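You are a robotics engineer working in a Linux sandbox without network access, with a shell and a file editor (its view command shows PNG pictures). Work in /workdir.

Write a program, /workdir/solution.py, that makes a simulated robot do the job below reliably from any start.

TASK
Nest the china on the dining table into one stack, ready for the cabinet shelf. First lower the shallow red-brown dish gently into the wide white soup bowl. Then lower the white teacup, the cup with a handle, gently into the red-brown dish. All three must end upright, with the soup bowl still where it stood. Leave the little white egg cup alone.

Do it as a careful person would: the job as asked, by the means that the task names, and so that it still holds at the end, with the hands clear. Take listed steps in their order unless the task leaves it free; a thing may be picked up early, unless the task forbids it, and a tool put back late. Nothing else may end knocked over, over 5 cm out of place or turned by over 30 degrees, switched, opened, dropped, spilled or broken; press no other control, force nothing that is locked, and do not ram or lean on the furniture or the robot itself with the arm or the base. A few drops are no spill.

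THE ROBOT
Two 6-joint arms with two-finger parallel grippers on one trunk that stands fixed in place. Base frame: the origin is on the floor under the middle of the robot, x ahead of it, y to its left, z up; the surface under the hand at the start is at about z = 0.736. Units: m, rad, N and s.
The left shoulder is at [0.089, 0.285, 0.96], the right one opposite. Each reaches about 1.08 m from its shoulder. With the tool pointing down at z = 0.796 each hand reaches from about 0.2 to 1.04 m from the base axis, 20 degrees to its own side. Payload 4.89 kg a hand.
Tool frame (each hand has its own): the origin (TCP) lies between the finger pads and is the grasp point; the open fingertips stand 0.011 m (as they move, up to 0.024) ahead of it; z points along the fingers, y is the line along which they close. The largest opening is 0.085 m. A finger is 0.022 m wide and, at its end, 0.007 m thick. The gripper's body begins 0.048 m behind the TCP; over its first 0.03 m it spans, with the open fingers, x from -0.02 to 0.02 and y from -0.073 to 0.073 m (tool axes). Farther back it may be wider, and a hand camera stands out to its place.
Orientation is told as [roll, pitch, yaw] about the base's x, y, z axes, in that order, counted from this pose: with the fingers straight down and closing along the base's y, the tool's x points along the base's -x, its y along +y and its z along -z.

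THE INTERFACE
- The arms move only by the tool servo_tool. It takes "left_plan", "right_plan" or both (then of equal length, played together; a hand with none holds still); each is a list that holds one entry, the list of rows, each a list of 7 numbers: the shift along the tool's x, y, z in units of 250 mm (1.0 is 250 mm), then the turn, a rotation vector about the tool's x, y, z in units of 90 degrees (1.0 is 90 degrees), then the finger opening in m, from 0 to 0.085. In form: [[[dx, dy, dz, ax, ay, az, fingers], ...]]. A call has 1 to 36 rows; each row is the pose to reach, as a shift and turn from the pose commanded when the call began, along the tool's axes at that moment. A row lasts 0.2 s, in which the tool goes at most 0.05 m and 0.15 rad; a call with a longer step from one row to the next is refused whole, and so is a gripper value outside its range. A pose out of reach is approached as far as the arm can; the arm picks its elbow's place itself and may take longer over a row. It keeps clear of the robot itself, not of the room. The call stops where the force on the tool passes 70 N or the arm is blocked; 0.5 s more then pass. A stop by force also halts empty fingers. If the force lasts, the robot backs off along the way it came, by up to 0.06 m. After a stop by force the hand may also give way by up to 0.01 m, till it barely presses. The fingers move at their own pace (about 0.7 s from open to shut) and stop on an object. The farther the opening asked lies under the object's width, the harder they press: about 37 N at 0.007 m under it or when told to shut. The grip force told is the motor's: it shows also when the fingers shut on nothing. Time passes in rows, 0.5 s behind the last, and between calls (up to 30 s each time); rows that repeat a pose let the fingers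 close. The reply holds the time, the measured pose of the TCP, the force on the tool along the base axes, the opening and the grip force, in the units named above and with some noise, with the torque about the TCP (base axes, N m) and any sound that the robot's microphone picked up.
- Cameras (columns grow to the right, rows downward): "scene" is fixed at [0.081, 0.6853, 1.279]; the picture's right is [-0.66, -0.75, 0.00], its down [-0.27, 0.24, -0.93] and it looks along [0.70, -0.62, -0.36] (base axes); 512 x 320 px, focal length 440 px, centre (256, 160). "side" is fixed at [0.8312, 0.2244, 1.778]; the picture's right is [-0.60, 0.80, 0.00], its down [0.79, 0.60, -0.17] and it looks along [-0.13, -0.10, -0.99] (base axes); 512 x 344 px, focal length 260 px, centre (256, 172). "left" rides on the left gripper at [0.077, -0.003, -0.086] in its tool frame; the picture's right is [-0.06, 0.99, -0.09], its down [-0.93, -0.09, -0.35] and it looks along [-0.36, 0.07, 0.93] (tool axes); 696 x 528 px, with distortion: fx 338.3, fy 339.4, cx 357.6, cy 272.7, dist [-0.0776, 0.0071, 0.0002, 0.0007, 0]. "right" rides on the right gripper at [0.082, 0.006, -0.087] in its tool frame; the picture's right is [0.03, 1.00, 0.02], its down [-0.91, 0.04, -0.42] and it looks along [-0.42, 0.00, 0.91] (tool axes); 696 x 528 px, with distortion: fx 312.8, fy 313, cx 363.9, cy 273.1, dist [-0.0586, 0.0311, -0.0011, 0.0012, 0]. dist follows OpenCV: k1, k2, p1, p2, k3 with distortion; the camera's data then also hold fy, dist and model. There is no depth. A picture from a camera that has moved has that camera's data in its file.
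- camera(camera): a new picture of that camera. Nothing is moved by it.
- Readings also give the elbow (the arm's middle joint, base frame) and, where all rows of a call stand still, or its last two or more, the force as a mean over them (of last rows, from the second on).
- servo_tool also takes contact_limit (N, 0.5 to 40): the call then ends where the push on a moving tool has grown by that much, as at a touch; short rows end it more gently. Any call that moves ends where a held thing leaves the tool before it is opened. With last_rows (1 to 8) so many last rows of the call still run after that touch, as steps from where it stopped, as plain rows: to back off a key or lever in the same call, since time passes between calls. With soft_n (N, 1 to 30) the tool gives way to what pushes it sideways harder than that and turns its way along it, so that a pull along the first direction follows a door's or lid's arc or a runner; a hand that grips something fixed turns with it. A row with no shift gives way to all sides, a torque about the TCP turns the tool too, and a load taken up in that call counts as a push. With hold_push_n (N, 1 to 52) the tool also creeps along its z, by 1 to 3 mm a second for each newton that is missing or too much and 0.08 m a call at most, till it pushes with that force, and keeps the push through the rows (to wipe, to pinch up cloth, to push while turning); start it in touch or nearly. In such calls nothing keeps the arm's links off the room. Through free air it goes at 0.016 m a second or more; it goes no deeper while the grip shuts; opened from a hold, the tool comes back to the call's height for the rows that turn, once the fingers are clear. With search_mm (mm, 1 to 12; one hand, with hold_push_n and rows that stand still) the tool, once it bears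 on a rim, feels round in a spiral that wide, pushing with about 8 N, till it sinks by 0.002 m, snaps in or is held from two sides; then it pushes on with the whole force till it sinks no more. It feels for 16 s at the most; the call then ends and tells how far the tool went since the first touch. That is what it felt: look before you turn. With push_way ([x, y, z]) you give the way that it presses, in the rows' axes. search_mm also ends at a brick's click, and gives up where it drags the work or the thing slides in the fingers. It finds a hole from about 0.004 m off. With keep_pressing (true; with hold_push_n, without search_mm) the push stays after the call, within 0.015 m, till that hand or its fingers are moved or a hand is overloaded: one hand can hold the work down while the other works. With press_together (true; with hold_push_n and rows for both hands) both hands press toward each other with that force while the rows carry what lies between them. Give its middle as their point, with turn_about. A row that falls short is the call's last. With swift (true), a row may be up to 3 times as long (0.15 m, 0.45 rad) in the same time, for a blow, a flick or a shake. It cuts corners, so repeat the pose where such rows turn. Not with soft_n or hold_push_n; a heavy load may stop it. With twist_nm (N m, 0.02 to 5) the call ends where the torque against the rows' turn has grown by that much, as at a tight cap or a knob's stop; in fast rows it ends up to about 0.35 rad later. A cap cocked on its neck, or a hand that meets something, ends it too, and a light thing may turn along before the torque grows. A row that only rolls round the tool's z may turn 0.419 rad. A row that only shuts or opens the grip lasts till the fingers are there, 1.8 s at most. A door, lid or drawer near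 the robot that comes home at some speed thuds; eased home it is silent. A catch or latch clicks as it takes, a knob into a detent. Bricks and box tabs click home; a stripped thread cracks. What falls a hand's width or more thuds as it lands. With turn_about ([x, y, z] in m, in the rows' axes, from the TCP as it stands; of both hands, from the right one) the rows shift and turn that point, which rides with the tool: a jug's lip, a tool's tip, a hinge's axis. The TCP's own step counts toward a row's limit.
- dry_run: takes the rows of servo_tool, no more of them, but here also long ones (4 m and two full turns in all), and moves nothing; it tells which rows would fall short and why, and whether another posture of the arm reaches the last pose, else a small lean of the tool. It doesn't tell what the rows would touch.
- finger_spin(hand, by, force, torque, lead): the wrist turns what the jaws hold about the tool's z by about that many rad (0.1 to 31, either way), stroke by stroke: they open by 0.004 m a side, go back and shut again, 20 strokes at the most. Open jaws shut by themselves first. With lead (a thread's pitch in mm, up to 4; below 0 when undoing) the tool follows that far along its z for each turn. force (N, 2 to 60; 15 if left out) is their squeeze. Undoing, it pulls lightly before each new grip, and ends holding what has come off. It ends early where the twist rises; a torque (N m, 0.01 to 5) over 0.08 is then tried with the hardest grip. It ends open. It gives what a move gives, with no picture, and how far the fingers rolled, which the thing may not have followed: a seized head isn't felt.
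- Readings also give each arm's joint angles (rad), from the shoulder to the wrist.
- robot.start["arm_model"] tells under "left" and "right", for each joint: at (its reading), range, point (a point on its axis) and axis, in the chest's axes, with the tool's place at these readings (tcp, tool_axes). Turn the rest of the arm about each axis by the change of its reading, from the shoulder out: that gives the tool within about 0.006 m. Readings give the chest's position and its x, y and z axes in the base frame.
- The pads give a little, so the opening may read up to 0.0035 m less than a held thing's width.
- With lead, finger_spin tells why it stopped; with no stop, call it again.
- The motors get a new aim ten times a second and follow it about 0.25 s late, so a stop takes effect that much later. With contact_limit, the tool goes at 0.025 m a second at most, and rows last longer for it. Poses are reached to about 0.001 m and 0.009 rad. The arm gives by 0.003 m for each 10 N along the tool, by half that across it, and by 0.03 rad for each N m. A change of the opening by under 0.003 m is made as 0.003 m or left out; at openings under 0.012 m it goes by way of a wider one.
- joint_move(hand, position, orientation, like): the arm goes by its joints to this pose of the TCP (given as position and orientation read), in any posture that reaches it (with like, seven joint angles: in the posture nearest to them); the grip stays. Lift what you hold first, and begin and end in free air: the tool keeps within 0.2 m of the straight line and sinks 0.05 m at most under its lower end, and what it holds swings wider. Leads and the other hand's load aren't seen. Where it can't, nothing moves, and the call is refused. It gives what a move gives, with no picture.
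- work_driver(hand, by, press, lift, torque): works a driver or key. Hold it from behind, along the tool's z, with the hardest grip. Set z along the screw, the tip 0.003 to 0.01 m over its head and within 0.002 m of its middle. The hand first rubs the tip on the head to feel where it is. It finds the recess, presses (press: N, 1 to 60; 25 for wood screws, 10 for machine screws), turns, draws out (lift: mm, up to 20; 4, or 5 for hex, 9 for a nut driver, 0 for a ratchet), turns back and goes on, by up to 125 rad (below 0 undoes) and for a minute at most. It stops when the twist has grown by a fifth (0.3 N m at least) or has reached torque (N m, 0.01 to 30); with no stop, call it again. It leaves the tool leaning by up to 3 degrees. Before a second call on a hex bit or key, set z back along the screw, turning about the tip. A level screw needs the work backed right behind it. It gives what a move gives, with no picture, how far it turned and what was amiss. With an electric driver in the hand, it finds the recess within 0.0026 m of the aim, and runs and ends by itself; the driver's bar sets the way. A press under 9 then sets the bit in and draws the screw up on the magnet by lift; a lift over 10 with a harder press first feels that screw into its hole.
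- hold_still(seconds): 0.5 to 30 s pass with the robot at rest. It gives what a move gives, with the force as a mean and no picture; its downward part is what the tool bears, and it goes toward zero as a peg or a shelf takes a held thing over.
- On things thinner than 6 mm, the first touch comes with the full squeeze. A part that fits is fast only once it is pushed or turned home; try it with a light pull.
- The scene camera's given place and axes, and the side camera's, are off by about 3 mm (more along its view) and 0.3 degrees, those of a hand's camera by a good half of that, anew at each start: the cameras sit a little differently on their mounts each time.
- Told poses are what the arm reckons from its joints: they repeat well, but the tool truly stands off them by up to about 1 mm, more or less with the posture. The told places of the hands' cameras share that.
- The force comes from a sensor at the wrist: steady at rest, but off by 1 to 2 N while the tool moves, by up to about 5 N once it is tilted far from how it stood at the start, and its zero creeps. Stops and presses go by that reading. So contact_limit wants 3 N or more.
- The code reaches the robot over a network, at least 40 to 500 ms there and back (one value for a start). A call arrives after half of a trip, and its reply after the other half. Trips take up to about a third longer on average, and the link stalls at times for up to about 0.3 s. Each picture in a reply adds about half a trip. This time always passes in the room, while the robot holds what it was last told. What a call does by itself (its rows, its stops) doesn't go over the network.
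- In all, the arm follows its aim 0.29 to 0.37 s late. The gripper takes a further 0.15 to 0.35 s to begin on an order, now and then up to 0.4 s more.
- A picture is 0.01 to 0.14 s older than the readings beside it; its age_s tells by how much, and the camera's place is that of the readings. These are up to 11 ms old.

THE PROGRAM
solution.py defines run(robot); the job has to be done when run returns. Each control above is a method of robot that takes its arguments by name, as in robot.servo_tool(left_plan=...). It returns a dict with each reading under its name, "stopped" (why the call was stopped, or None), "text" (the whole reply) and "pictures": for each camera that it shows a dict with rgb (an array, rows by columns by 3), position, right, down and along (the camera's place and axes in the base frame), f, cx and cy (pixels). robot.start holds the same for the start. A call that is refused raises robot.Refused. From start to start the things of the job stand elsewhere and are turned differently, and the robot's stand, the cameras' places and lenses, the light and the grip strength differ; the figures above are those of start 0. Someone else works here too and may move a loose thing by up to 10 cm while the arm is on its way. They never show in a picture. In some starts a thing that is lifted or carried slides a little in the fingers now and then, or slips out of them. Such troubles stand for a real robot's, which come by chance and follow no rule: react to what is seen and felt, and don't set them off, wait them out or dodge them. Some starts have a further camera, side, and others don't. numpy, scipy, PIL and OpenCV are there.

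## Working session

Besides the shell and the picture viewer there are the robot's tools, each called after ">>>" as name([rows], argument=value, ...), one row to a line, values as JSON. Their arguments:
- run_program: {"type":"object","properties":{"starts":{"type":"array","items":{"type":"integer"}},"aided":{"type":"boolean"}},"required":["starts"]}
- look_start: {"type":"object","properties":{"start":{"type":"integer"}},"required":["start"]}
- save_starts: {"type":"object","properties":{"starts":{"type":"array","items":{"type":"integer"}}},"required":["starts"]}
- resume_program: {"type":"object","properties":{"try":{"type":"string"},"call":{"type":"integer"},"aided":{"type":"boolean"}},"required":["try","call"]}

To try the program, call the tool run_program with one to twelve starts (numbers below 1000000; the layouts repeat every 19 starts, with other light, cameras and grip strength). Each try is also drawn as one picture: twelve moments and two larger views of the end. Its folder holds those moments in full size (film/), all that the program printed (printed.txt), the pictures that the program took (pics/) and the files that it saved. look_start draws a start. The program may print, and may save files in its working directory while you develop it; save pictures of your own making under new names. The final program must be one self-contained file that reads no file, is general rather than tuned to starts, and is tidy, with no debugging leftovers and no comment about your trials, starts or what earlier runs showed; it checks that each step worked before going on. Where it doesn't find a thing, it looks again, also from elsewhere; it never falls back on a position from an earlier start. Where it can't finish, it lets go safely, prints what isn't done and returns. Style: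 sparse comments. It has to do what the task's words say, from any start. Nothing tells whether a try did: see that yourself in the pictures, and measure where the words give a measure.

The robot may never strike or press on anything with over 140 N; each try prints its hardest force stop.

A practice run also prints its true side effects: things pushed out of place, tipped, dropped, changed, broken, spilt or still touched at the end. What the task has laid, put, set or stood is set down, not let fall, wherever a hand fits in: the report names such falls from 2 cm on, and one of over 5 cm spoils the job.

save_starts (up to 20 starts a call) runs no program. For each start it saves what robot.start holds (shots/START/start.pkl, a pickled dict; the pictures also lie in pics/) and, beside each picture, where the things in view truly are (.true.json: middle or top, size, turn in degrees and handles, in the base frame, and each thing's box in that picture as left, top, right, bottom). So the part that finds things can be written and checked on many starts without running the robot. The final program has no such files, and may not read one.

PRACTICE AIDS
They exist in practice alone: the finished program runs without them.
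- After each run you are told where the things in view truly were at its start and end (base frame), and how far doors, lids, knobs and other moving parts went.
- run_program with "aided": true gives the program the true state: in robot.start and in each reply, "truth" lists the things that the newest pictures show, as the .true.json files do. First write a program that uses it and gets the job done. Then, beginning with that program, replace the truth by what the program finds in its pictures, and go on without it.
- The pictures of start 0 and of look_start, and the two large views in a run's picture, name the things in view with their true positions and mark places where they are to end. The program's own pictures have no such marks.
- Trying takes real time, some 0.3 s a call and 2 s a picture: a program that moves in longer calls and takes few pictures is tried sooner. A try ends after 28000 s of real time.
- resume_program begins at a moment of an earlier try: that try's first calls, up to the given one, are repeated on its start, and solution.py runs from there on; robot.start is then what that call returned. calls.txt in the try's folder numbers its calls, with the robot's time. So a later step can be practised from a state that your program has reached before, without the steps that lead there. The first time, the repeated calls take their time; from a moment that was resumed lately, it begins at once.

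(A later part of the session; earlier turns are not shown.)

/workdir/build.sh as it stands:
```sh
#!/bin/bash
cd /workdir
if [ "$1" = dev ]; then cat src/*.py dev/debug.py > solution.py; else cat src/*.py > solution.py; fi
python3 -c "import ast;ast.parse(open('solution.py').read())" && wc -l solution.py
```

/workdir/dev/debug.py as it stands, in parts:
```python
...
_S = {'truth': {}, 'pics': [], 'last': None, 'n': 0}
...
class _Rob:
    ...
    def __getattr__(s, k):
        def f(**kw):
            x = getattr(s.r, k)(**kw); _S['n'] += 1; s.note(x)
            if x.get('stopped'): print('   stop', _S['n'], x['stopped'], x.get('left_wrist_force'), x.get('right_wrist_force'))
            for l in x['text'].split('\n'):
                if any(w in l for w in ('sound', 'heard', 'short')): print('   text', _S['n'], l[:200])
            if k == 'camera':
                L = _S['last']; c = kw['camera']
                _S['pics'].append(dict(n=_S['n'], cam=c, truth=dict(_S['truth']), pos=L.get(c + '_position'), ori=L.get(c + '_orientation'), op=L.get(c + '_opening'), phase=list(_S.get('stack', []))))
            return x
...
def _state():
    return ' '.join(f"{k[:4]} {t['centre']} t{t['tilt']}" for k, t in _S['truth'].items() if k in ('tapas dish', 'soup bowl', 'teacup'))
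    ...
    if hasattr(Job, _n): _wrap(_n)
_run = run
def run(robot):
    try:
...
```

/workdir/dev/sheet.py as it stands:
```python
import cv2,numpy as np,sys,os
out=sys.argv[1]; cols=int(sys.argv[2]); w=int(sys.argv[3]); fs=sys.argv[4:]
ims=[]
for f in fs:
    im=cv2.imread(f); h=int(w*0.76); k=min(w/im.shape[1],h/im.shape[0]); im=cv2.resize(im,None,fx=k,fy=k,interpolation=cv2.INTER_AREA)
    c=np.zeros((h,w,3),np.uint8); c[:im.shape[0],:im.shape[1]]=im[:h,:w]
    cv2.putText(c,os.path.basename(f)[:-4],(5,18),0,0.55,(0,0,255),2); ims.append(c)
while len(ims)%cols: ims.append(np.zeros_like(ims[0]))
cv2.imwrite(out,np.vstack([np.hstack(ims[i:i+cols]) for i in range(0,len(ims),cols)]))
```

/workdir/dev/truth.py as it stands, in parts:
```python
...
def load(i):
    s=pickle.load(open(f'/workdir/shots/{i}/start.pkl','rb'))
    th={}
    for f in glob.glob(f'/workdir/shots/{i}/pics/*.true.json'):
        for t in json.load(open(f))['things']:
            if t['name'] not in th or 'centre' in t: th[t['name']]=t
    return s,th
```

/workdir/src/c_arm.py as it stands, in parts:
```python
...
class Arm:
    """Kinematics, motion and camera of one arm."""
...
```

View /workdir/runs/006_start0/film.png

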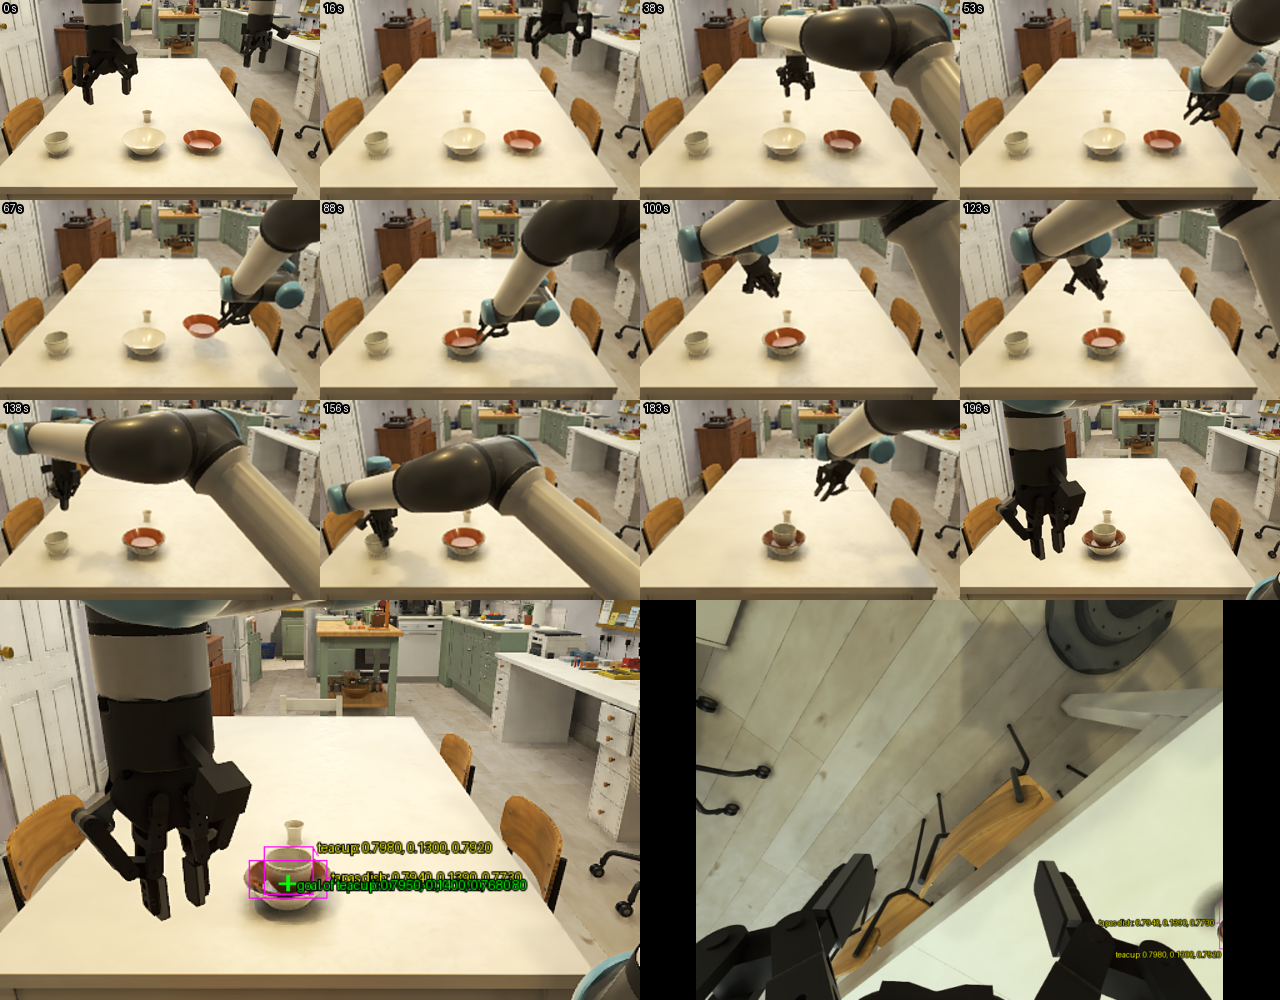

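```bash
cd /workdir; cat > dev/pics.py <<'E'
import pickle,glob,sys,os
def index(run):
    d=glob.glob(f'/workdir/runs/{run}*')[0]
    L=pickle.load(open(d+'/log.pkl','rb')); fs=sorted(f for f in glob.glob(d+'/pics/*.png') if not os.path.basename(f).startswith('000_'))
    assert len(L)==len(fs),(len(L),len(fs))
    for l,f in zip(L,fs): l['file']=f
    return L
if __name__=='__main__':
    L={l['n']:l['file'] for l in index(sys.argv[1])}
    print(' '.join(L[int(n)] for n in sys.argv[2:]))
E
python3 dev/sheet.py dev/v.png 3 520 $(python3 dev/pics.py 006 31 34 36 38 75 80)
```

```text
(no output)
```

View /workdir/dev/v.png

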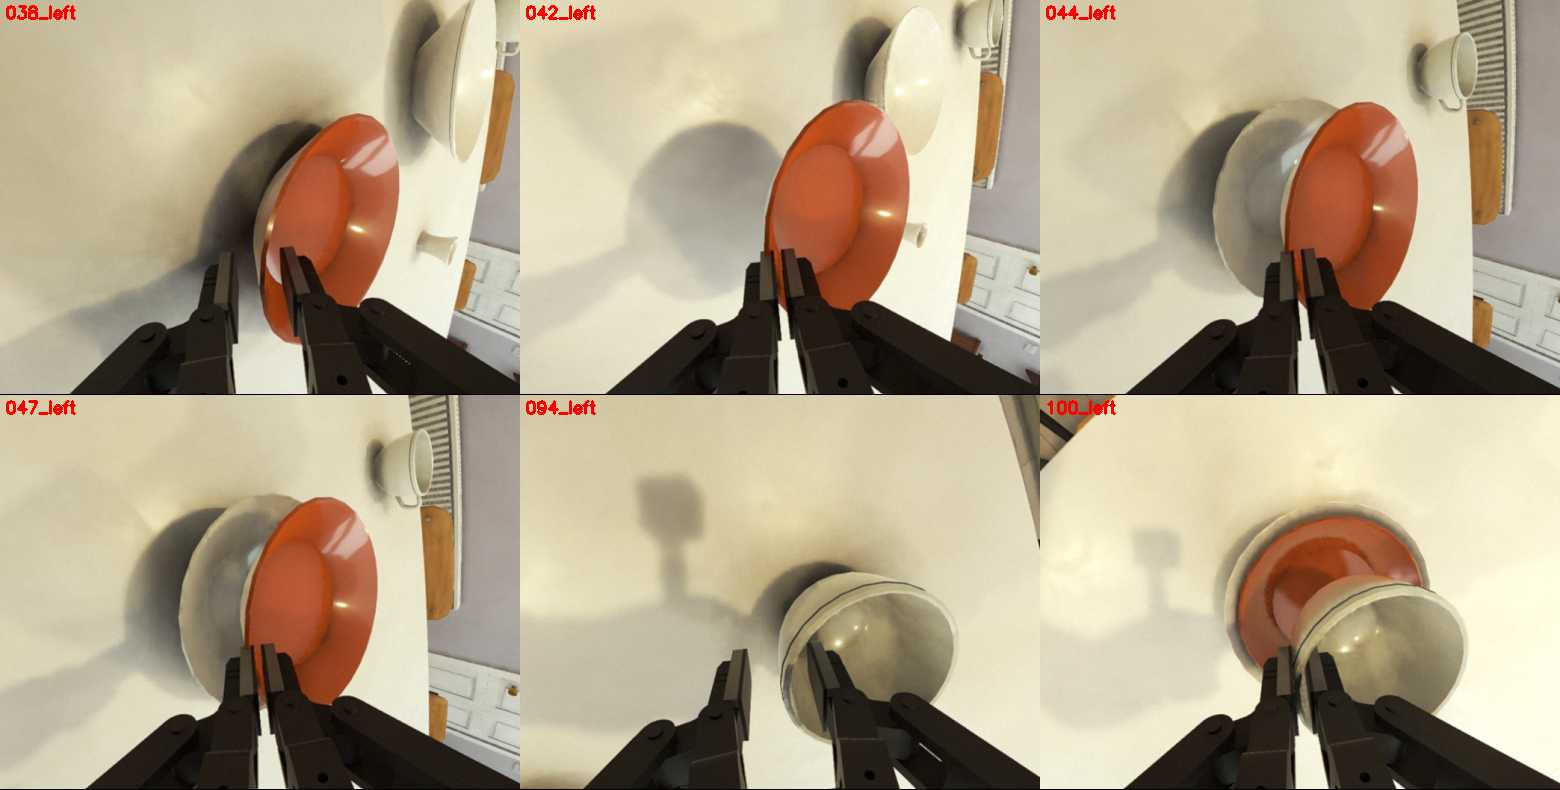

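```bash
cd /workdir; python3 - <<'E'
s=open('dev/debug.py').read()
s=s.replace("_run = run\n",'''_sg = Arm.set_grip
def _set_grip(self, o):
    _sg(self, o); print(f"   grip#{_S['n']} {o:.4f} -> {self.opening} f {self.reading[self.side + '_grip_force']} | {_state()}")
Arm.set_grip = _set_grip
_run = run
import builtins as _b
_log = open('dbg.txt', 'w')
def print(*a):
    _b.print(*a, file=_log, flush=True)
    if not str(a[0]).startswith(' ') and '#' not in str(a[0]): _b.print(*a)
''')
s=s.replace("x['stopped'], x.get('left_wrist_force'), x.get('right_wrist_force'))","x['stopped'][:110])")
open('dev/debug.py','w').write(s)
E
./build.sh dev
```

```text
1025 solution.py
```

>>> run_program(starts=[1,2,3,4,5,6,7,8,9,10], aided=true)

```text
start 1: the program ran to its end; ended at 200 s after 97 calls; force stops 0; side effects: none; picture: runs/007_start1/film.png
truly, at the start (base frame, m): tapas dish middle [0.492, -0.118, 0.762], turned 138.0 degrees; soup bowl top [0.823, 0.085, 0.75], turned 54.0 degrees; teacup middle [1.039, 0.13, 0.776], turned 57.0 degrees; terracotta dish top [0.492, -0.118, 0.75], turned 138.0 degrees
truly, at the end (base frame, m): tapas dish middle [0.822, 0.084, 0.782], turned 132.0 degrees; soup bowl top [0.822, 0.084, 0.75], turned 53.0 degrees; teacup middle [0.827, 0.089, 0.801], turned 49.0 degrees; terracotta dish top [0.822, 0.084, 0.77], turned 132.0 degrees
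END 199.8 tapa [0.822, 0.084, 0.782] t1 teac [0.827, 0.089, 0.801] t1 soup [0.822, 0.084, 0.771] t0

start 2: the program ran to its end; ended at 417 s after 194 calls; force stops 0; side effects: none; picture: runs/007_start2/film.png
truly, at the start (base frame, m): tapas dish middle [0.47, -0.083, 0.754], turned 127.0 degrees; soup bowl top [0.809, 0.079, 0.742], turned 51.0 degrees; teacup middle [1.096, 0.319, 0.768], turned 112.0 degrees; terracotta dish top [0.47, -0.083, 0.742], turned 127.0 degrees; soup bowl middle [0.809, 0.079, 0.763], turned 51.0 degrees
truly, at the end (base frame, m): tapas dish middle [0.809, 0.078, 0.775], turned 134.0 degrees; soup bowl top [0.809, 0.078, 0.742], turned 51.0 degrees; teacup middle [1.096, 0.319, 0.768], turned 112.0 degrees; terracotta dish top [0.809, 0.078, 0.763], turned 134.0 degrees
Trouble: the teacup has moved
Trouble: the teacup has moved
Trouble: the teacup has moved
Trouble: the teacup has moved
END 416.8 tapa [0.809, 0.078, 0.775] t1 teac [1.096, 0.319, 0.768] t0 soup [0.809, 0.078, 0.763] t0

start 3: the program ran to its end; ended at 239 s after 125 calls; force stops 0; side effects: none; picture: runs/007_start3/film.png
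truly, at the start (base frame, m): tapas dish middle [0.406, -0.142, 0.752], turned 19.0 degrees; soup bowl top [0.766, 0.079, 0.74], turned 44.0 degrees; teacup middle [1.039, 0.34, 0.766], turned 62.0 degrees; terracotta dish top [0.406, -0.142, 0.74], turned 19.0 degrees; soup bowl middle [0.766, 0.079, 0.761], turned 44.0 degrees
truly, at the end (base frame, m): tapas dish middle [0.765, 0.082, 0.773], turned 3.0 degrees; soup bowl top [0.764, 0.082, 0.74], turned 46.0 degrees; teacup middle [0.769, 0.093, 0.792], turned 58.0 degrees; terracotta dish top [0.765, 0.082, 0.761], turned 3.0 degrees
Trouble: the dish has moved
END 239.0 tapa [0.765, 0.082, 0.773] t2 teac [0.769, 0.093, 0.792] t2 soup [0.764, 0.082, 0.761] t0

start 4: the program ran to its end; ended at 194 s after 97 calls; force stops 0; side effects: none; picture: runs/007_start4/film.png
truly, at the start (base frame, m): tapas dish middle [0.515, -0.123, 0.758], turned -27.0 degrees; soup bowl top [0.796, 0.138, 0.746], turned 67.0 degrees; teacup middle [1.002, 0.224, 0.772], turned 47.0 degrees; terracotta dish top [0.515, -0.123, 0.746], turned -27.0 degrees; soup bowl middle [0.796, 0.138, 0.767], turned 67.0 degrees
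truly, at the end (base frame, m): tapas dish middle [0.795, 0.139, 0.78], turned -24.0 degrees; soup bowl top [0.794, 0.139, 0.746], turned 67.0 degrees; teacup middle [0.799, 0.15, 0.799], turned 45.0 degrees; terracotta dish top [0.795, 0.138, 0.768], turned -24.0 degrees
END 193.7 tapa [0.795, 0.139, 0.78] t2 teac [0.799, 0.15, 0.799] t2 soup [0.794, 0.139, 0.767] t0

start 5: the program ran to its end; ended at 201 s after 99 calls; force stops 0; side effects: none; picture: runs/007_start5/film.png
truly, at the start (base frame, m): tapas dish middle [0.67, -0.118, 0.753], turned 57.0 degrees; soup bowl top [0.842, 0.049, 0.741], turned 27.0 degrees; teacup middle [1.001, -0.029, 0.767], turned 131.0 degrees; terracotta dish top [0.67, -0.118, 0.741], turned 57.0 degrees
truly, at the end (base frame, m): tapas dish middle [0.843, 0.048, 0.775], turned 74.0 degrees; soup bowl top [0.842, 0.047, 0.741], turned 27.0 degrees; teacup middle [0.836, 0.051, 0.794], turned 125.0 degrees; terracotta dish top [0.843, 0.048, 0.763], turned 74.0 degrees
END 201.1 tapa [0.843, 0.048, 0.775] t2 teac [0.836, 0.051, 0.794] t2 soup [0.842, 0.047, 0.762] t0

start 6: the program ran to its end; ended at 300 s after 127 calls; force stops 0; side effects: none; picture: runs/007_start6/film.png
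truly, at the start (base frame, m): tapas dish middle [0.624, 0.04, 0.752], turned 18.0 degrees; soup bowl top [0.847, 0.075, 0.74], turned 20.0 degrees; teacup middle [0.956, -0.089, 0.766], turned 89.0 degrees; terracotta dish top [0.624, 0.04, 0.74], turned 18.0 degrees; soup bowl middle [0.847, 0.075, 0.761], turned 20.0 degrees; egg cup middle [0.881, -0.155, 0.757], turned -32.0 degrees
truly, at the end (base frame, m): tapas dish middle [0.845, 0.077, 0.773], turned 12.0 degrees; soup bowl top [0.845, 0.078, 0.74], turned 21.0 degrees; teacup middle [0.843, 0.09, 0.792], turned 93.0 degrees; terracotta dish top [0.845, 0.077, 0.761], turned 12.0 degrees
Trouble: the dish has moved
END 300.3 tapa [0.845, 0.077, 0.773] t1 teac [0.843, 0.09, 0.792] t1 soup [0.845, 0.078, 0.761] t0

start 7: the program ran to its end; ended at 189 s after 97 calls; force stops 0; side effects: none; picture: runs/007_start7/film.png
truly, at the start (base frame, m): tapas dish middle [0.483, -0.155, 0.76], turned 33.0 degrees; soup bowl top [0.795, 0.104, 0.748], turned 50.0 degrees; teacup middle [1.029, 0.186, 0.774], turned 58.0 degrees; terracotta dish top [0.483, -0.155, 0.748], turned 33.0 degrees; soup bowl middle [0.795, 0.104, 0.769], turned 50.0 degrees
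truly, at the end (base frame, m): tapas dish middle [0.793, 0.106, 0.78], turned 37.0 degrees; soup bowl top [0.793, 0.106, 0.748], turned 48.0 degrees; teacup middle [0.798, 0.11, 0.799], turned 50.0 degrees; terracotta dish top [0.793, 0.106, 0.768], turned 37.0 degrees
END 188.7 tapa [0.793, 0.106, 0.78] t0 teac [0.798, 0.11, 0.799] t0 soup [0.793, 0.106, 0.769] t0

start 8: the program ran to its end; ended at 217 s after 97 calls; force stops 0; side effects: none; picture: runs/007_start8/film.png
truly, at the start (base frame, m): tapas dish middle [0.426, -0.133, 0.752], turned 42.0 degrees; soup bowl top [0.778, 0.076, 0.74], turned 35.0 degrees; teacup middle [0.998, 0.136, 0.766], turned 36.0 degrees; terracotta dish top [0.426, -0.133, 0.74], turned 42.0 degrees; soup bowl middle [0.778, 0.076, 0.761], turned 35.0 degrees
truly, at the end (base frame, m): tapas dish middle [0.777, 0.076, 0.774], turned 34.0 degrees; soup bowl top [0.776, 0.077, 0.74], turned 35.0 degrees; teacup middle [0.784, 0.087, 0.793], turned 38.0 degrees; terracotta dish top [0.777, 0.076, 0.762], turned 34.0 degrees
END 217.2 tapa [0.777, 0.076, 0.774] t2 teac [0.784, 0.087, 0.793] t2 soup [0.776, 0.077, 0.761] t0

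start 9: the program ran to its end; ended at 197 s after 105 calls; force stops 0; side effects: none; picture: runs/007_start9/film.png
truly, at the start (base frame, m): tapas dish middle [0.6, -0.013, 0.756], turned 65.0 degrees; soup bowl top [0.757, 0.157, 0.743], turned 60.0 degrees; teacup middle [0.955, 0.42, 0.77], turned 51.0 degrees; terracotta dish top [0.6, -0.013, 0.743], turned 65.0 degrees; soup bowl middle [0.757, 0.157, 0.764], turned 60.0 degrees
truly, at the end (base frame, m): tapas dish middle [0.755, 0.155, 0.776], turned 68.0 degrees; soup bowl top [0.755, 0.156, 0.743], turned 60.0 degrees; teacup middle [0.763, 0.163, 0.795], turned 47.0 degrees; terracotta dish top [0.755, 0.154, 0.764], turned 68.0 degrees
END 196.7 tapa [0.755, 0.155, 0.776] t3 teac [0.763, 0.163, 0.795] t3 soup [0.755, 0.156, 0.764] t0

start 10: the program ran to its end; ended at 395 s after 192 calls; force stops 0; side effects: none; picture: runs/007_start10/film.png
truly, at the start (base frame, m): tapas dish middle [0.48, -0.155, 0.759], turned 18.0 degrees; soup bowl top [0.842, 0.06, 0.747], turned 24.0 degrees; teacup middle [1.029, -0.013, 0.773], turned -62.0 degrees; terracotta dish top [0.48, -0.155, 0.747], turned 18.0 degrees; soup bowl middle [0.842, 0.06, 0.768], turned 24.0 degrees
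truly, at the end (base frame, m): tapas dish middle [0.84, 0.063, 0.781], turned 21.0 degrees; soup bowl top [0.841, 0.062, 0.747], turned 25.0 degrees; teacup middle [0.851, 0.069, 0.8], turned -49.0 degrees; terracotta dish top [0.84, 0.063, 0.769], turned 21.0 degrees
Trouble: the dish has moved
Trouble: the teacup is not where it was expected
Trouble: the teacup is not where it was expected
Trouble: the teacup is not where it was expected
END 394.8 tapa [0.84, 0.063, 0.781] t3 teac [0.851, 0.069, 0.8] t3 soup [0.841, 0.062, 0.768] t0
```

```bash
cd /workdir; cat > dev/lg.sh <<'E'
#!/bin/bash
# lg.sh run pattern before after
sed 's/| tapa/|/; s/, /,/g; s/  */ /g; s/ttilt/tt/' /workdir/runs/$1/dbg.txt | grep -m ${5:-1} -B $3 -A $4 -- "$2" | cut -c1-150
E
chmod +x dev/lg.sh; for r in 2 3 6; do echo == $r; dev/lg.sh 007_start$r Trouble 9 1; done; echo == 10;  dev/lg.sh 007_start10 Trouble 9 1 2
```

```text
== 2
inspect #63 t=128.3 l op 0.0 | [0.809,0.078,0.775] t1 teac [1.096,0.319,0.768] t0 soup [0.809,0.078,0.763] t0
 fit#69 teac v3 err [-0.6 -1.3 0.7] tt 0 tilt 0.0 r 44.1 s 0.60 vis 3.00 d [-2.1 1.7 0.5]
 handle 112 true 112.0
plan_grasp #69 t=136.9 l op 0.0 | [0.809,0.078,0.775] t1 teac [1.096,0.319,0.768] t0 soup [0.809,0.078,0.763] t0
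 grasp left [240. 45.] 1
 fit#73 teac v1 err [ 0.6 -1.1 0.7] tt 0 tilt 0.0 r 44.1 s 0.51 vis 0.79 d [1.2 0.3 0. ]
 fit#75 teac v1 err [-0.2 -1.7 0.7] tt 0 tilt 0.0 r 44.1 s 0.45 vis 0.79 d [-0.8 -0.6 0. ]
 fit#78 teac v1 err [-2.6 1.2 0.7] tt 0 tilt 0.0 r 44.1 s 0.26 vis 0.68 d [-2.4 2.8 0. ]
 grip#79 0.0300 -> 0.03 f 0.0 | [0.809,0.078,0.775] t1 teac [1.096,0.319,0.768] t0 soup [0.809,0.078,0.763] t0
Trouble: the teacup has moved
recover #80 t=163.4 l op 0.03 | [0.809,0.078,0.775] t1 teac [1.096,0.319,0.768] t0 soup [0.809,0.078,0.763] t0
== 3
 fit#12 egg v6 err [ 1.8 -3.6 -2.5] tt 0 tilt 0.0 r 21.4 s 0.50 vis 6.00 d [ 1.8 0.4 -1.2]
inspect #12 t=17.9 l op 0.0853 | [0.406,-0.142,0.752] t0 teac [1.039,0.34,0.766] t0 soup [0.766,0.079,0.761] t0
 fit#18 soup v3 err [ 1. -1.3 -2.1] tt 0 tilt 0.0 r 80.7 s 0.65 vis 3.00 d [-0.8 1.1 2.4]
inspect #18 t=34.8 l op 0.0853 | [0.406,-0.142,0.752] t0 teac [1.039,0.34,0.766] t0 soup [0.766,0.079,0.761] t0
 fit#25 dish v3 err [ 1.6 -1. -2. ] tt 0 tilt 0.0 r 70.4 s 0.89 vis 3.00 d [0.8 0.9 1.8]
plan_grasp #25 t=49.3 r op 0.0853 | [0.406,-0.142,0.752] t0 teac [1.039,0.34,0.766] t0 soup [0.766,0.079,0.761] t0
 grasp right [135. 0.] 1
 fit#27 dish v1 err [ 2.4 -1.1 -2. ] tt 0 tilt 0.0 r 70.4 s 0.95 vis 0.90 d [ 0.7 -0.1 0. ]
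 fit#29 dish v1 err [-50.7 29.7 -2. ] tt 0 tilt 0.0 r 70.4 s 0.06 vis 0.85 d [-1.1 0.8 0. ]
Trouble: the dish has moved
recover #29 t=54.5 r op 0.0224 | [0.458,-0.172,0.752] t0 teac [1.039,0.34,0.766] t0 soup [0.766,0.079,0.761] t0
== 6
 fit#12 egg v6 err [ 1.9 -3. -2.5] tt 0 tilt 0.0 r 17.9 s 0.48 vis 6.00 d [ 0.9 -0. -3.4]
inspect #12 t=22.1 l op 0.0853 | [0.624,0.04,0.752] t0 teac [0.956,-0.089,0.766] t0 soup [0.847,0.075,0.761] t0
 fit#18 soup v3 err [-0. -0.5 -1. ] tt 0 tilt 0.0 r 82.3 s 0.48 vis 3.00 d [ 1.3 0.6 -1.9]
inspect #18 t=44.7 l op 0.0853 | [0.624,0.04,0.752] t0 teac [0.956,-0.089,0.766] t0 soup [0.847,0.075,0.761] t0
 fit#24 dish v3 err [ 0.2 -0.6 -1.5] tt 0 tilt 0.0 r 72.6 s 0.97 vis 3.00 d [ 0.7 0. -3.4]
plan_grasp #24 t=56.8 l op 0.0853 | [0.624,0.04,0.752] t0 teac [0.956,-0.089,0.766] t0 soup [0.847,0.075,0.761] t0
 grasp left [195. 0.] -1
 fit#26 dish v1 err [ 1.3 -1.3 -1.5] tt 0 tilt 0.0 r 72.6 s 0.96 vis 0.88 d [ 1.1 -0.7 0. ]
 fit#28 dish v1 err [-51.6 19.9 -1.5] tt 0 tilt 0.0 r 72.6 s 0.07 vis 0.81 d [-0.9 -2.7 0. ]
Trouble: the dish has moved
recover #28 t=64.2 l op 0.0221 | [0.676,0.016,0.752] t0 teac [0.956,-0.089,0.766] t0 soup [0.847,0.075,0.761] t0
== 10
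 fit#97 teac v1 err [ 0.3 -2.8 1.4] tt 0 tilt 0.0 r 44.7 s 0.59 vis 0.78 d [-0. -0.5 0. ]
 fit#100 teac v1 err [ 0.1 -2.5 1.4] tt 0 tilt 0.0 r 44.7 s 0.59 vis 0.69 d [-0.2 0.3 0. ]
 grip#101 0.0000 -> 0.0079 f 38.8 | [0.842,0.061,0.781] t4 teac [1.031,-0.011,0.774] t0 soup [0.841,0.061,0.768] t0
check_hold #103 t=198.1 l op 0.0079 | [0.842,0.061,0.781] t4 teac [1.03,-0.012,0.844] t0 soup [0.841,0.061,0.768] t0
 fit#103 teac v1 err [ 2.2 -2.5 -0.2] tt 0 tilt 4.7 r 44.7 s 0.62 vis 0.62 d [ 3.3 1.8 -1.4]
place #103 t=198.1 l op 0.0079 | [0.842,0.061,0.781] t4 teac [1.03,-0.012,0.844] t0 soup [0.841,0.061,0.768] t0
check_hold #105 t=201.5 l op 0.0067 | [0.842,0.061,0.781] t4 teac [0.856,0.055,0.843] t9 soup [0.841,0.061,0.768] t0
 fit#105 teac v1 err [-3.1 -4.7 0.6] tt 9 tilt 7.5 r 44.7 s 0.69 vis 0.57 d [-0.7 -0.7 -1.9]
 fit#105 dish v1 err [-2. -1. -2.3] tt 4 tilt 3.1 r 72.5 s 0.17 vis 0.06 d [-3.2 -0.4 0. ]
Trouble: the dish has moved
recover #105 t=201.5 l op 0.0067 | [0.842,0.061,0.781] t4 teac [0.856,0.055,0.843] t9 soup [0.841,0.061,0.768] t0
--
 fit#125 dish v3 err [ 1.2 1. -3.7] tt 4 tilt 4.3 r 72.8 s 0.76 vis 3.00 d [ 1.1 -0.9 0.6]
 fit#125 soup v3 err [ 1.8 -0.6 1.4] tt 0 tilt 0.0 r 83.6 s 0.65 vis 3.00 d [-0.1 1.3 -3.6]
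press_level #125 t=249.5 l op 0.0852 | [0.842,0.06,0.781] t4 teac [0.851,0.069,0.799] t4 soup [0.841,0.062,0.768] t0
 fit#127 dish v1 err [ 0.2 0.1 -3.7] tt 4 tilt 4.3 r 72.8 s 0.64 vis 1.00 d [-1.1 -0.9 0. ]
inspect_stack #130 t=260.2 l op 0.0 | [0.84,0.063,0.781] t3 teac [0.851,0.069,0.8] t3 soup [0.841,0.062,0.768] t0
 fit#136 dish v3 err [ 2.4 -1.9 -2.6] tt 3 tilt 2.4 r 72.6 s 0.80 vis 3.00 d [-0.8 0.1 1.1]
 fit#136 soup v3 err [ 1.8 -0.9 2.9] tt 0 tilt 0.0 r 83.5 s 0.67 vis 3.00 d [ 0. -0.3 1.5]
inspect #136 t=268.4 l op 0.0 | [0.84,0.063,0.781] t3 teac [0.851,0.069,0.8] t3 soup [0.841,0.062,0.768] t0
 fit#142 teac v3 err [-381.5 107.4 -20.4] tt 3 tilt 0.0 r 46.8 s 0.10 vis 3.00 d [ 0.9 15.2 -1. ]
Trouble: the teacup is not where it was expected
recover #142 t=279.8 l op 0.0 | [0.84,0.063,0.781] t3 teac [0.851,0.069,0.8] t3 soup [0.841,0.062,0.768] t0
```

```bash
cd /workdir; for r in 1 2 3 4 5 6 7 8 9 10; do echo "== $r"; grep -A1 -E "^check_hold|grasp (l|r)|^let_go" runs/007_start$r/dbg.txt | grep -E "grasp (l|r)|fit.* v1 .*vis 0.[0-7]" | sed 's/  */ /g; s/ v1 err//; s/ttilt/tt/; s/ r [0-9.]* / /' | awk '!/grasp/{print} /grasp/{if(c++<3)print}' | cut -c1-100; done > dev/o.txt; grep -vc xx dev/o.txt; cat dev/o.txt; python3 dev/sheet.py dev/v.png 3 520 $(python3 dev/pics.py 007_start2 73 75 78) $(python3 dev/pics.py 007_start10 100 103 105)
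```

```text
95
== 1
 grasp right [285. 0.] -1
 fit#35 dish [ 0.6 1.6 -0.5] tt 6 tilt 5.4 s 0.93 vis 0.59 d [8.3 1.1 1.7]
 fit#37 dish [0.3 0.6 0.2] tt 2 tilt 2.0 s 0.93 vis 0.61 d [-0.3 -0.9 -2.3]
 fit#39 dish [-1. 1.2 0.2] tt 0 tilt 0.6 s 0.98 vis 0.60 d [-0.1 1.1 -0.6]
 grasp left [210. 35.] 1
 fit#73 teac [ 0.9 0.4 -0.3] tt 0 tilt 0.0 s 0.70 vis 0.78 d [ 3.9 -0.6 0. ]
 fit#81 teac [ 2.2 0.1 -0. ] tt 1 tilt 1.2 s 0.67 vis 0.51 d [-0.5 -0.5 -1.4]
 fit#83 teac [ 3.4 1.7 -1.7] tt 2 tilt 1.8 s 0.72 vis 0.53 d [ 1.8 0.3 -2. ]
 fit#85 teac [ 4. 1.4 -3.3] tt 4 tilt 2.0 s 0.72 vis 0.53 d [ 0.7 -0.5 -1.7]
== 2
 grasp right [285. 0.] -1
 fit#35 dish [-4.4 -1. -1. ] tt 3 tilt 3.5 s 0.94 vis 0.64 d [-0.3 -1.6 0.5]
 fit#37 dish [-3.9 -0.1 -1.7] tt 1 tilt 0.6 s 1.00 vis 0.64 d [ 0.6 0.4 -0.1]
 fit#39 dish [-4.5 0.6 -2.2] tt 1 tilt 0.4 s 0.99 vis 0.64 d [-0.5 0.5 -0.3]
 grasp left [240. 45.] 1
 fit#73 teac [ 0.6 -1.1 0.7] tt 0 tilt 0.0 s 0.51 vis 0.79 d [1.2 0.3 0. ]
 grasp left [210. 45.] 1
 fit#111 teac [ 1.1 -1.3 0.3] tt 0 tilt 0.0 s 0.54 vis 0.79 d [1.5 0.2 0. ]
 fit#147 teac [ 1.2 -0.7 0.2] tt 0 tilt 0.0 s 0.51 vis 0.79 d [1.6 0.5 0. ]
 fit#185 teac [ 0.7 -0.8 0.4] tt 0 tilt 0.0 s 0.55 vis 0.78 d [1.2 0.6 0. ]
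== 3
 grasp right [135. 0.] 1
 grasp right [165. 0.] 1
 fit#64 dish [ 1. 0.3 -1.5] tt 4 tilt 4.4 s 0.96 vis 0.67 d [-3.5 -8.1 2.9]
 fit#66 dish [ 2.9 -0.4 -2.6] tt 0 tilt 0.6 s 1.00 vis 0.68 d [ 0.6 -0.2 -1. ]
 fit#68 dish [ 3.5 -0.4 -3.3] tt 1 tilt 0.3 s 1.01 vis 0.68 d [ 0.5 -0.4 -0.3]
 grasp left [210. 15.] -1
 fit#109 teac [-0.2 -1.1 1.2] tt 1 tilt 1.3 s 0.58 vis 0.52 d [-1. -3. -0.5]
 fit#111 teac [ 0.6 -2.1 0.1] tt 2 tilt 0.7 s 0.52 vis 0.49 d [ 0.3 -0.5 -0.3]
 fit#113 teac [ 0.6 -2. 0.1] tt 2 tilt 0.4 s 0.48 vis 0.52 d [-0.1 0.4 -0.5]
== 4
 grasp right [150. 0.] 1
 fit#35 dish [-1.3 1. 0.4] tt 2 tilt 1.6 s 0.97 vis 0.65 d [-2.1 3.1 2.3]
 fit#37 dish [-1.8 0.4 1.2] tt 0 tilt 0.2 s 0.97 vis 0.67 d [0.5 0.3 0.5]
 fit#39 dish [-2. 0.3 0.7] tt 0 tilt 0.1 s 0.98 vis 0.65 d [-0.5 0.2 -0.3]
 grasp left [150. -15.] -1
 fit#80 teac [ 1.1 -0.9 0.3] tt 0 tilt 0.7 s 0.58 vis 0.60 d [-2.6 1.2 -0. ]
 fit#82 teac [ 1.8 -1.2 -0.1] tt 1 tilt 0.1 s 0.55 vis 0.58 d [ 0.4 -0.1 -0.5]
 fit#84 teac [ 1.5 -2. -1.2] tt 1 tilt 1.3 s 0.60 vis 0.53 d [ 0.7 -0.7 -1.6]
== 5
 grasp right [285. 0.] -1
 fit#35 dish [-0.7 -2.4 -2.7] tt 1 tilt 0.9 s 0.95 vis 0.66 d [-0.1 -0.7 -3.7]
 fit#37 dish [-0.2 -2.5 -2.2] tt 3 tilt 3.1 s 0.97 vis 0.67 d [ 1.4 0.5 -1. ]
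 fit#39 dish [-0.7 -2. -1.8] tt 0 tilt 0.1 s 0.98 vis 0.65 d [ 0.3 -0.3 -0.7]
 grasp right [255. 35.] 1
 fit#82 teac [4.2 3.2 0. ] tt 1 tilt 4.6 s 0.57 vis 0.56 d [ 4.1 -0.6 -1.4]
 fit#84 teac [ 3.6 4.6 -0.9] tt 3 tilt 1.5 s 0.56 vis 0.56 d [ 0.7 0.2 -1.9]
 fit#86 teac [ 3.6 4.6 -2.1] tt 4 tilt 2.4 s 0.59 vis 0.56 d [-0.3 -0. -0.8]
== 6
 grasp left [195. 0.] -1
 grasp left [120. 0.] -1
 fit#63 dish [ 0.1 -4.7 -0.6] tt 4 tilt 4.7 s 0.95 vis 0.61 d [-7.4 -4.2 1.9]
 fit#65 dish [ 0.9 -5. -0.9] tt 1 tilt 0.2 s 0.95 vis 0.61 d [-0.1 -0.3 -0.3]
 fit#67 dish [ 0.7 -3.4 -0.1] tt 1 tilt 0.3 s 0.96 vis 0.61 d [-0.3 1.7 1. ]
 grasp right [255. 15.] 1
 fit#108 teac [-1.3 -1.4 -0.1] tt 1 tilt 0.8 s 0.58 vis 0.50 d [-3.5 -3.6 -1.9]
 fit#110 teac [-1.1 -1. -0.4] tt 1 tilt 0.6 s 0.55 vis 0.50 d [ 0.4 -0.1 -0.5]
 fit#112 teac [-0.6 -2. -0.9] tt 1 tilt 1.9 s 0.58 vis 0.50 d [ 0.7 0.2 -0.7]
== 7
 grasp right [285. 0.] -1
 fit#35 dish [-0.5 -1.7 -0.4] tt 3 tilt 3.5 s 0.95 vis 0.64 d [-3.5 -4.9 3.1]
 fit#37 dish [ 0. -1. 1.7] tt 7 tilt 7.8 s 0.97 vis 0.67 d [ -1. 4.1 -16.5]
 fit#39 dish [-0.3 -1.5 0.3] tt 0 tilt 0.1 s 0.97 vis 0.67 d [-0.5 1.9 -2.4]
 grasp left [210. 25.] 1
 fit#80 teac [ 4.9 -2.1 -2.9] tt 0 tilt 3.6 s 0.56 vis 0.56 d [ 2. -4.2 -3. ]
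 fit#82 teac [ 3.2 -0.6 -0.8] tt 6 tilt 1.3 s 0.52 vis 0.56 d [-0.3 -1.1 -2.7]
 fit#84 teac [ 3.9 -1.4 -0.9] tt 6 tilt 0.8 s 0.55 vis 0.56 d [-0.1 -0.1 -0.2]
== 8
 grasp right [135. 0.] 1
 fit#35 dish [ 0.7 -2.1 0.6] tt 3 tilt 4.1 s 0.94 vis 0.69 d [-3.2 -3.5 3. ]
 fit#37 dish [ 1.5 -2. 1.1] tt 1 tilt 0.1 s 0.98 vis 0.69 d [-0.3 0. 0.1]
 fit#39 dish [ 1.5 -2. 0.8] tt 1 tilt 0.6 s 0.97 vis 0.69 d [-0.2 0.1 0.1]
 grasp left [135. -15.] -1
 fit#80 teac [ 0.5 -0.5 -5.9] tt 0 tilt 3.0 s 0.35 vis 0.65 d [-1.6 2.7 -5.5]
 fit#82 teac [ 0. -1.3 -7.9] tt 2 tilt 3.0 s 0.35 vis 0.65 d [ 0. -0.9 -1.8]
 fit#84 teac [-0.9 -1.1 -4.2] tt 5 tilt 5.8 s 0.51 vis 0.65 d [0.5 0.7 4.6]
== 9
 grasp left [225. 0.] -1
 fit#34 dish [-0.2 0.5 -1.4] tt 3 tilt 3.7 s 0.95 vis 0.64 d [-3.5 -0.8 2.3]
 fit#36 dish [ 0.1 -0.7 -0.8] tt 0 tilt 0.1 s 0.96 vis 0.65 d [-1. -1.2 0.9]
 fit#38 dish [ 0.4 0. -1.1] tt 0 tilt 0.1 s 0.97 vis 0.64 d [ 0.4 0.5 -0.5]
 grasp left [150. 0.] -1
 fit#88 teac [ 1.1 -1.4 -1.4] tt 2 tilt 4.7 s 0.37 vis 0.56 d [-3.9 -1.7 -3.1]
 fit#90 teac [-1.2 -0.9 -1.2] tt 3 tilt 2.7 s 0.38 vis 0.54 d [-0.1 -1.2 0.4]
 fit#92 teac [-1.5 -2.3 -1.8] tt 2 tilt 1.5 s 0.36 vis 0.56 d [-0.1 0.5 -0.6]
== 10
 grasp right [150. 0.] 1
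 fit#35 dish [-1.3 -1. -1.1] tt 2 tilt 1.6 s 0.97 vis 0.69 d [ 1.6 1.2 -1. ]
 fit#37 dish [ 3.1 -2.3 -3.4] tt 2 tilt 1.0 s 0.90 vis 0.75 d [ 4. -2. -3.1]
 fit#39 dish [ 4.7 -3.4 -4.7] tt 1 tilt 0.5 s 0.92 vis 0.74 d [ 1.5 -0.3 -0.9]
 grasp left [ 90. -45.] -1
 fit#95 teac [ 0.3 -2.3 1.4] tt 0 tilt 0.0 s 0.77 vis 0.75 d [-1.3 0.3 0. ]
 fit#103 teac [ 2.2 -2.5 -0.2] tt 0 tilt 4.7 s 0.62 vis 0.62 d [ 3.3 1.8 -1.4]
 fit#105 teac [-3.1 -4.7 0.6] tt 9 tilt 7.5 s 0.69 vis 0.57 d [-0.7 -0.7 -1.9]
```

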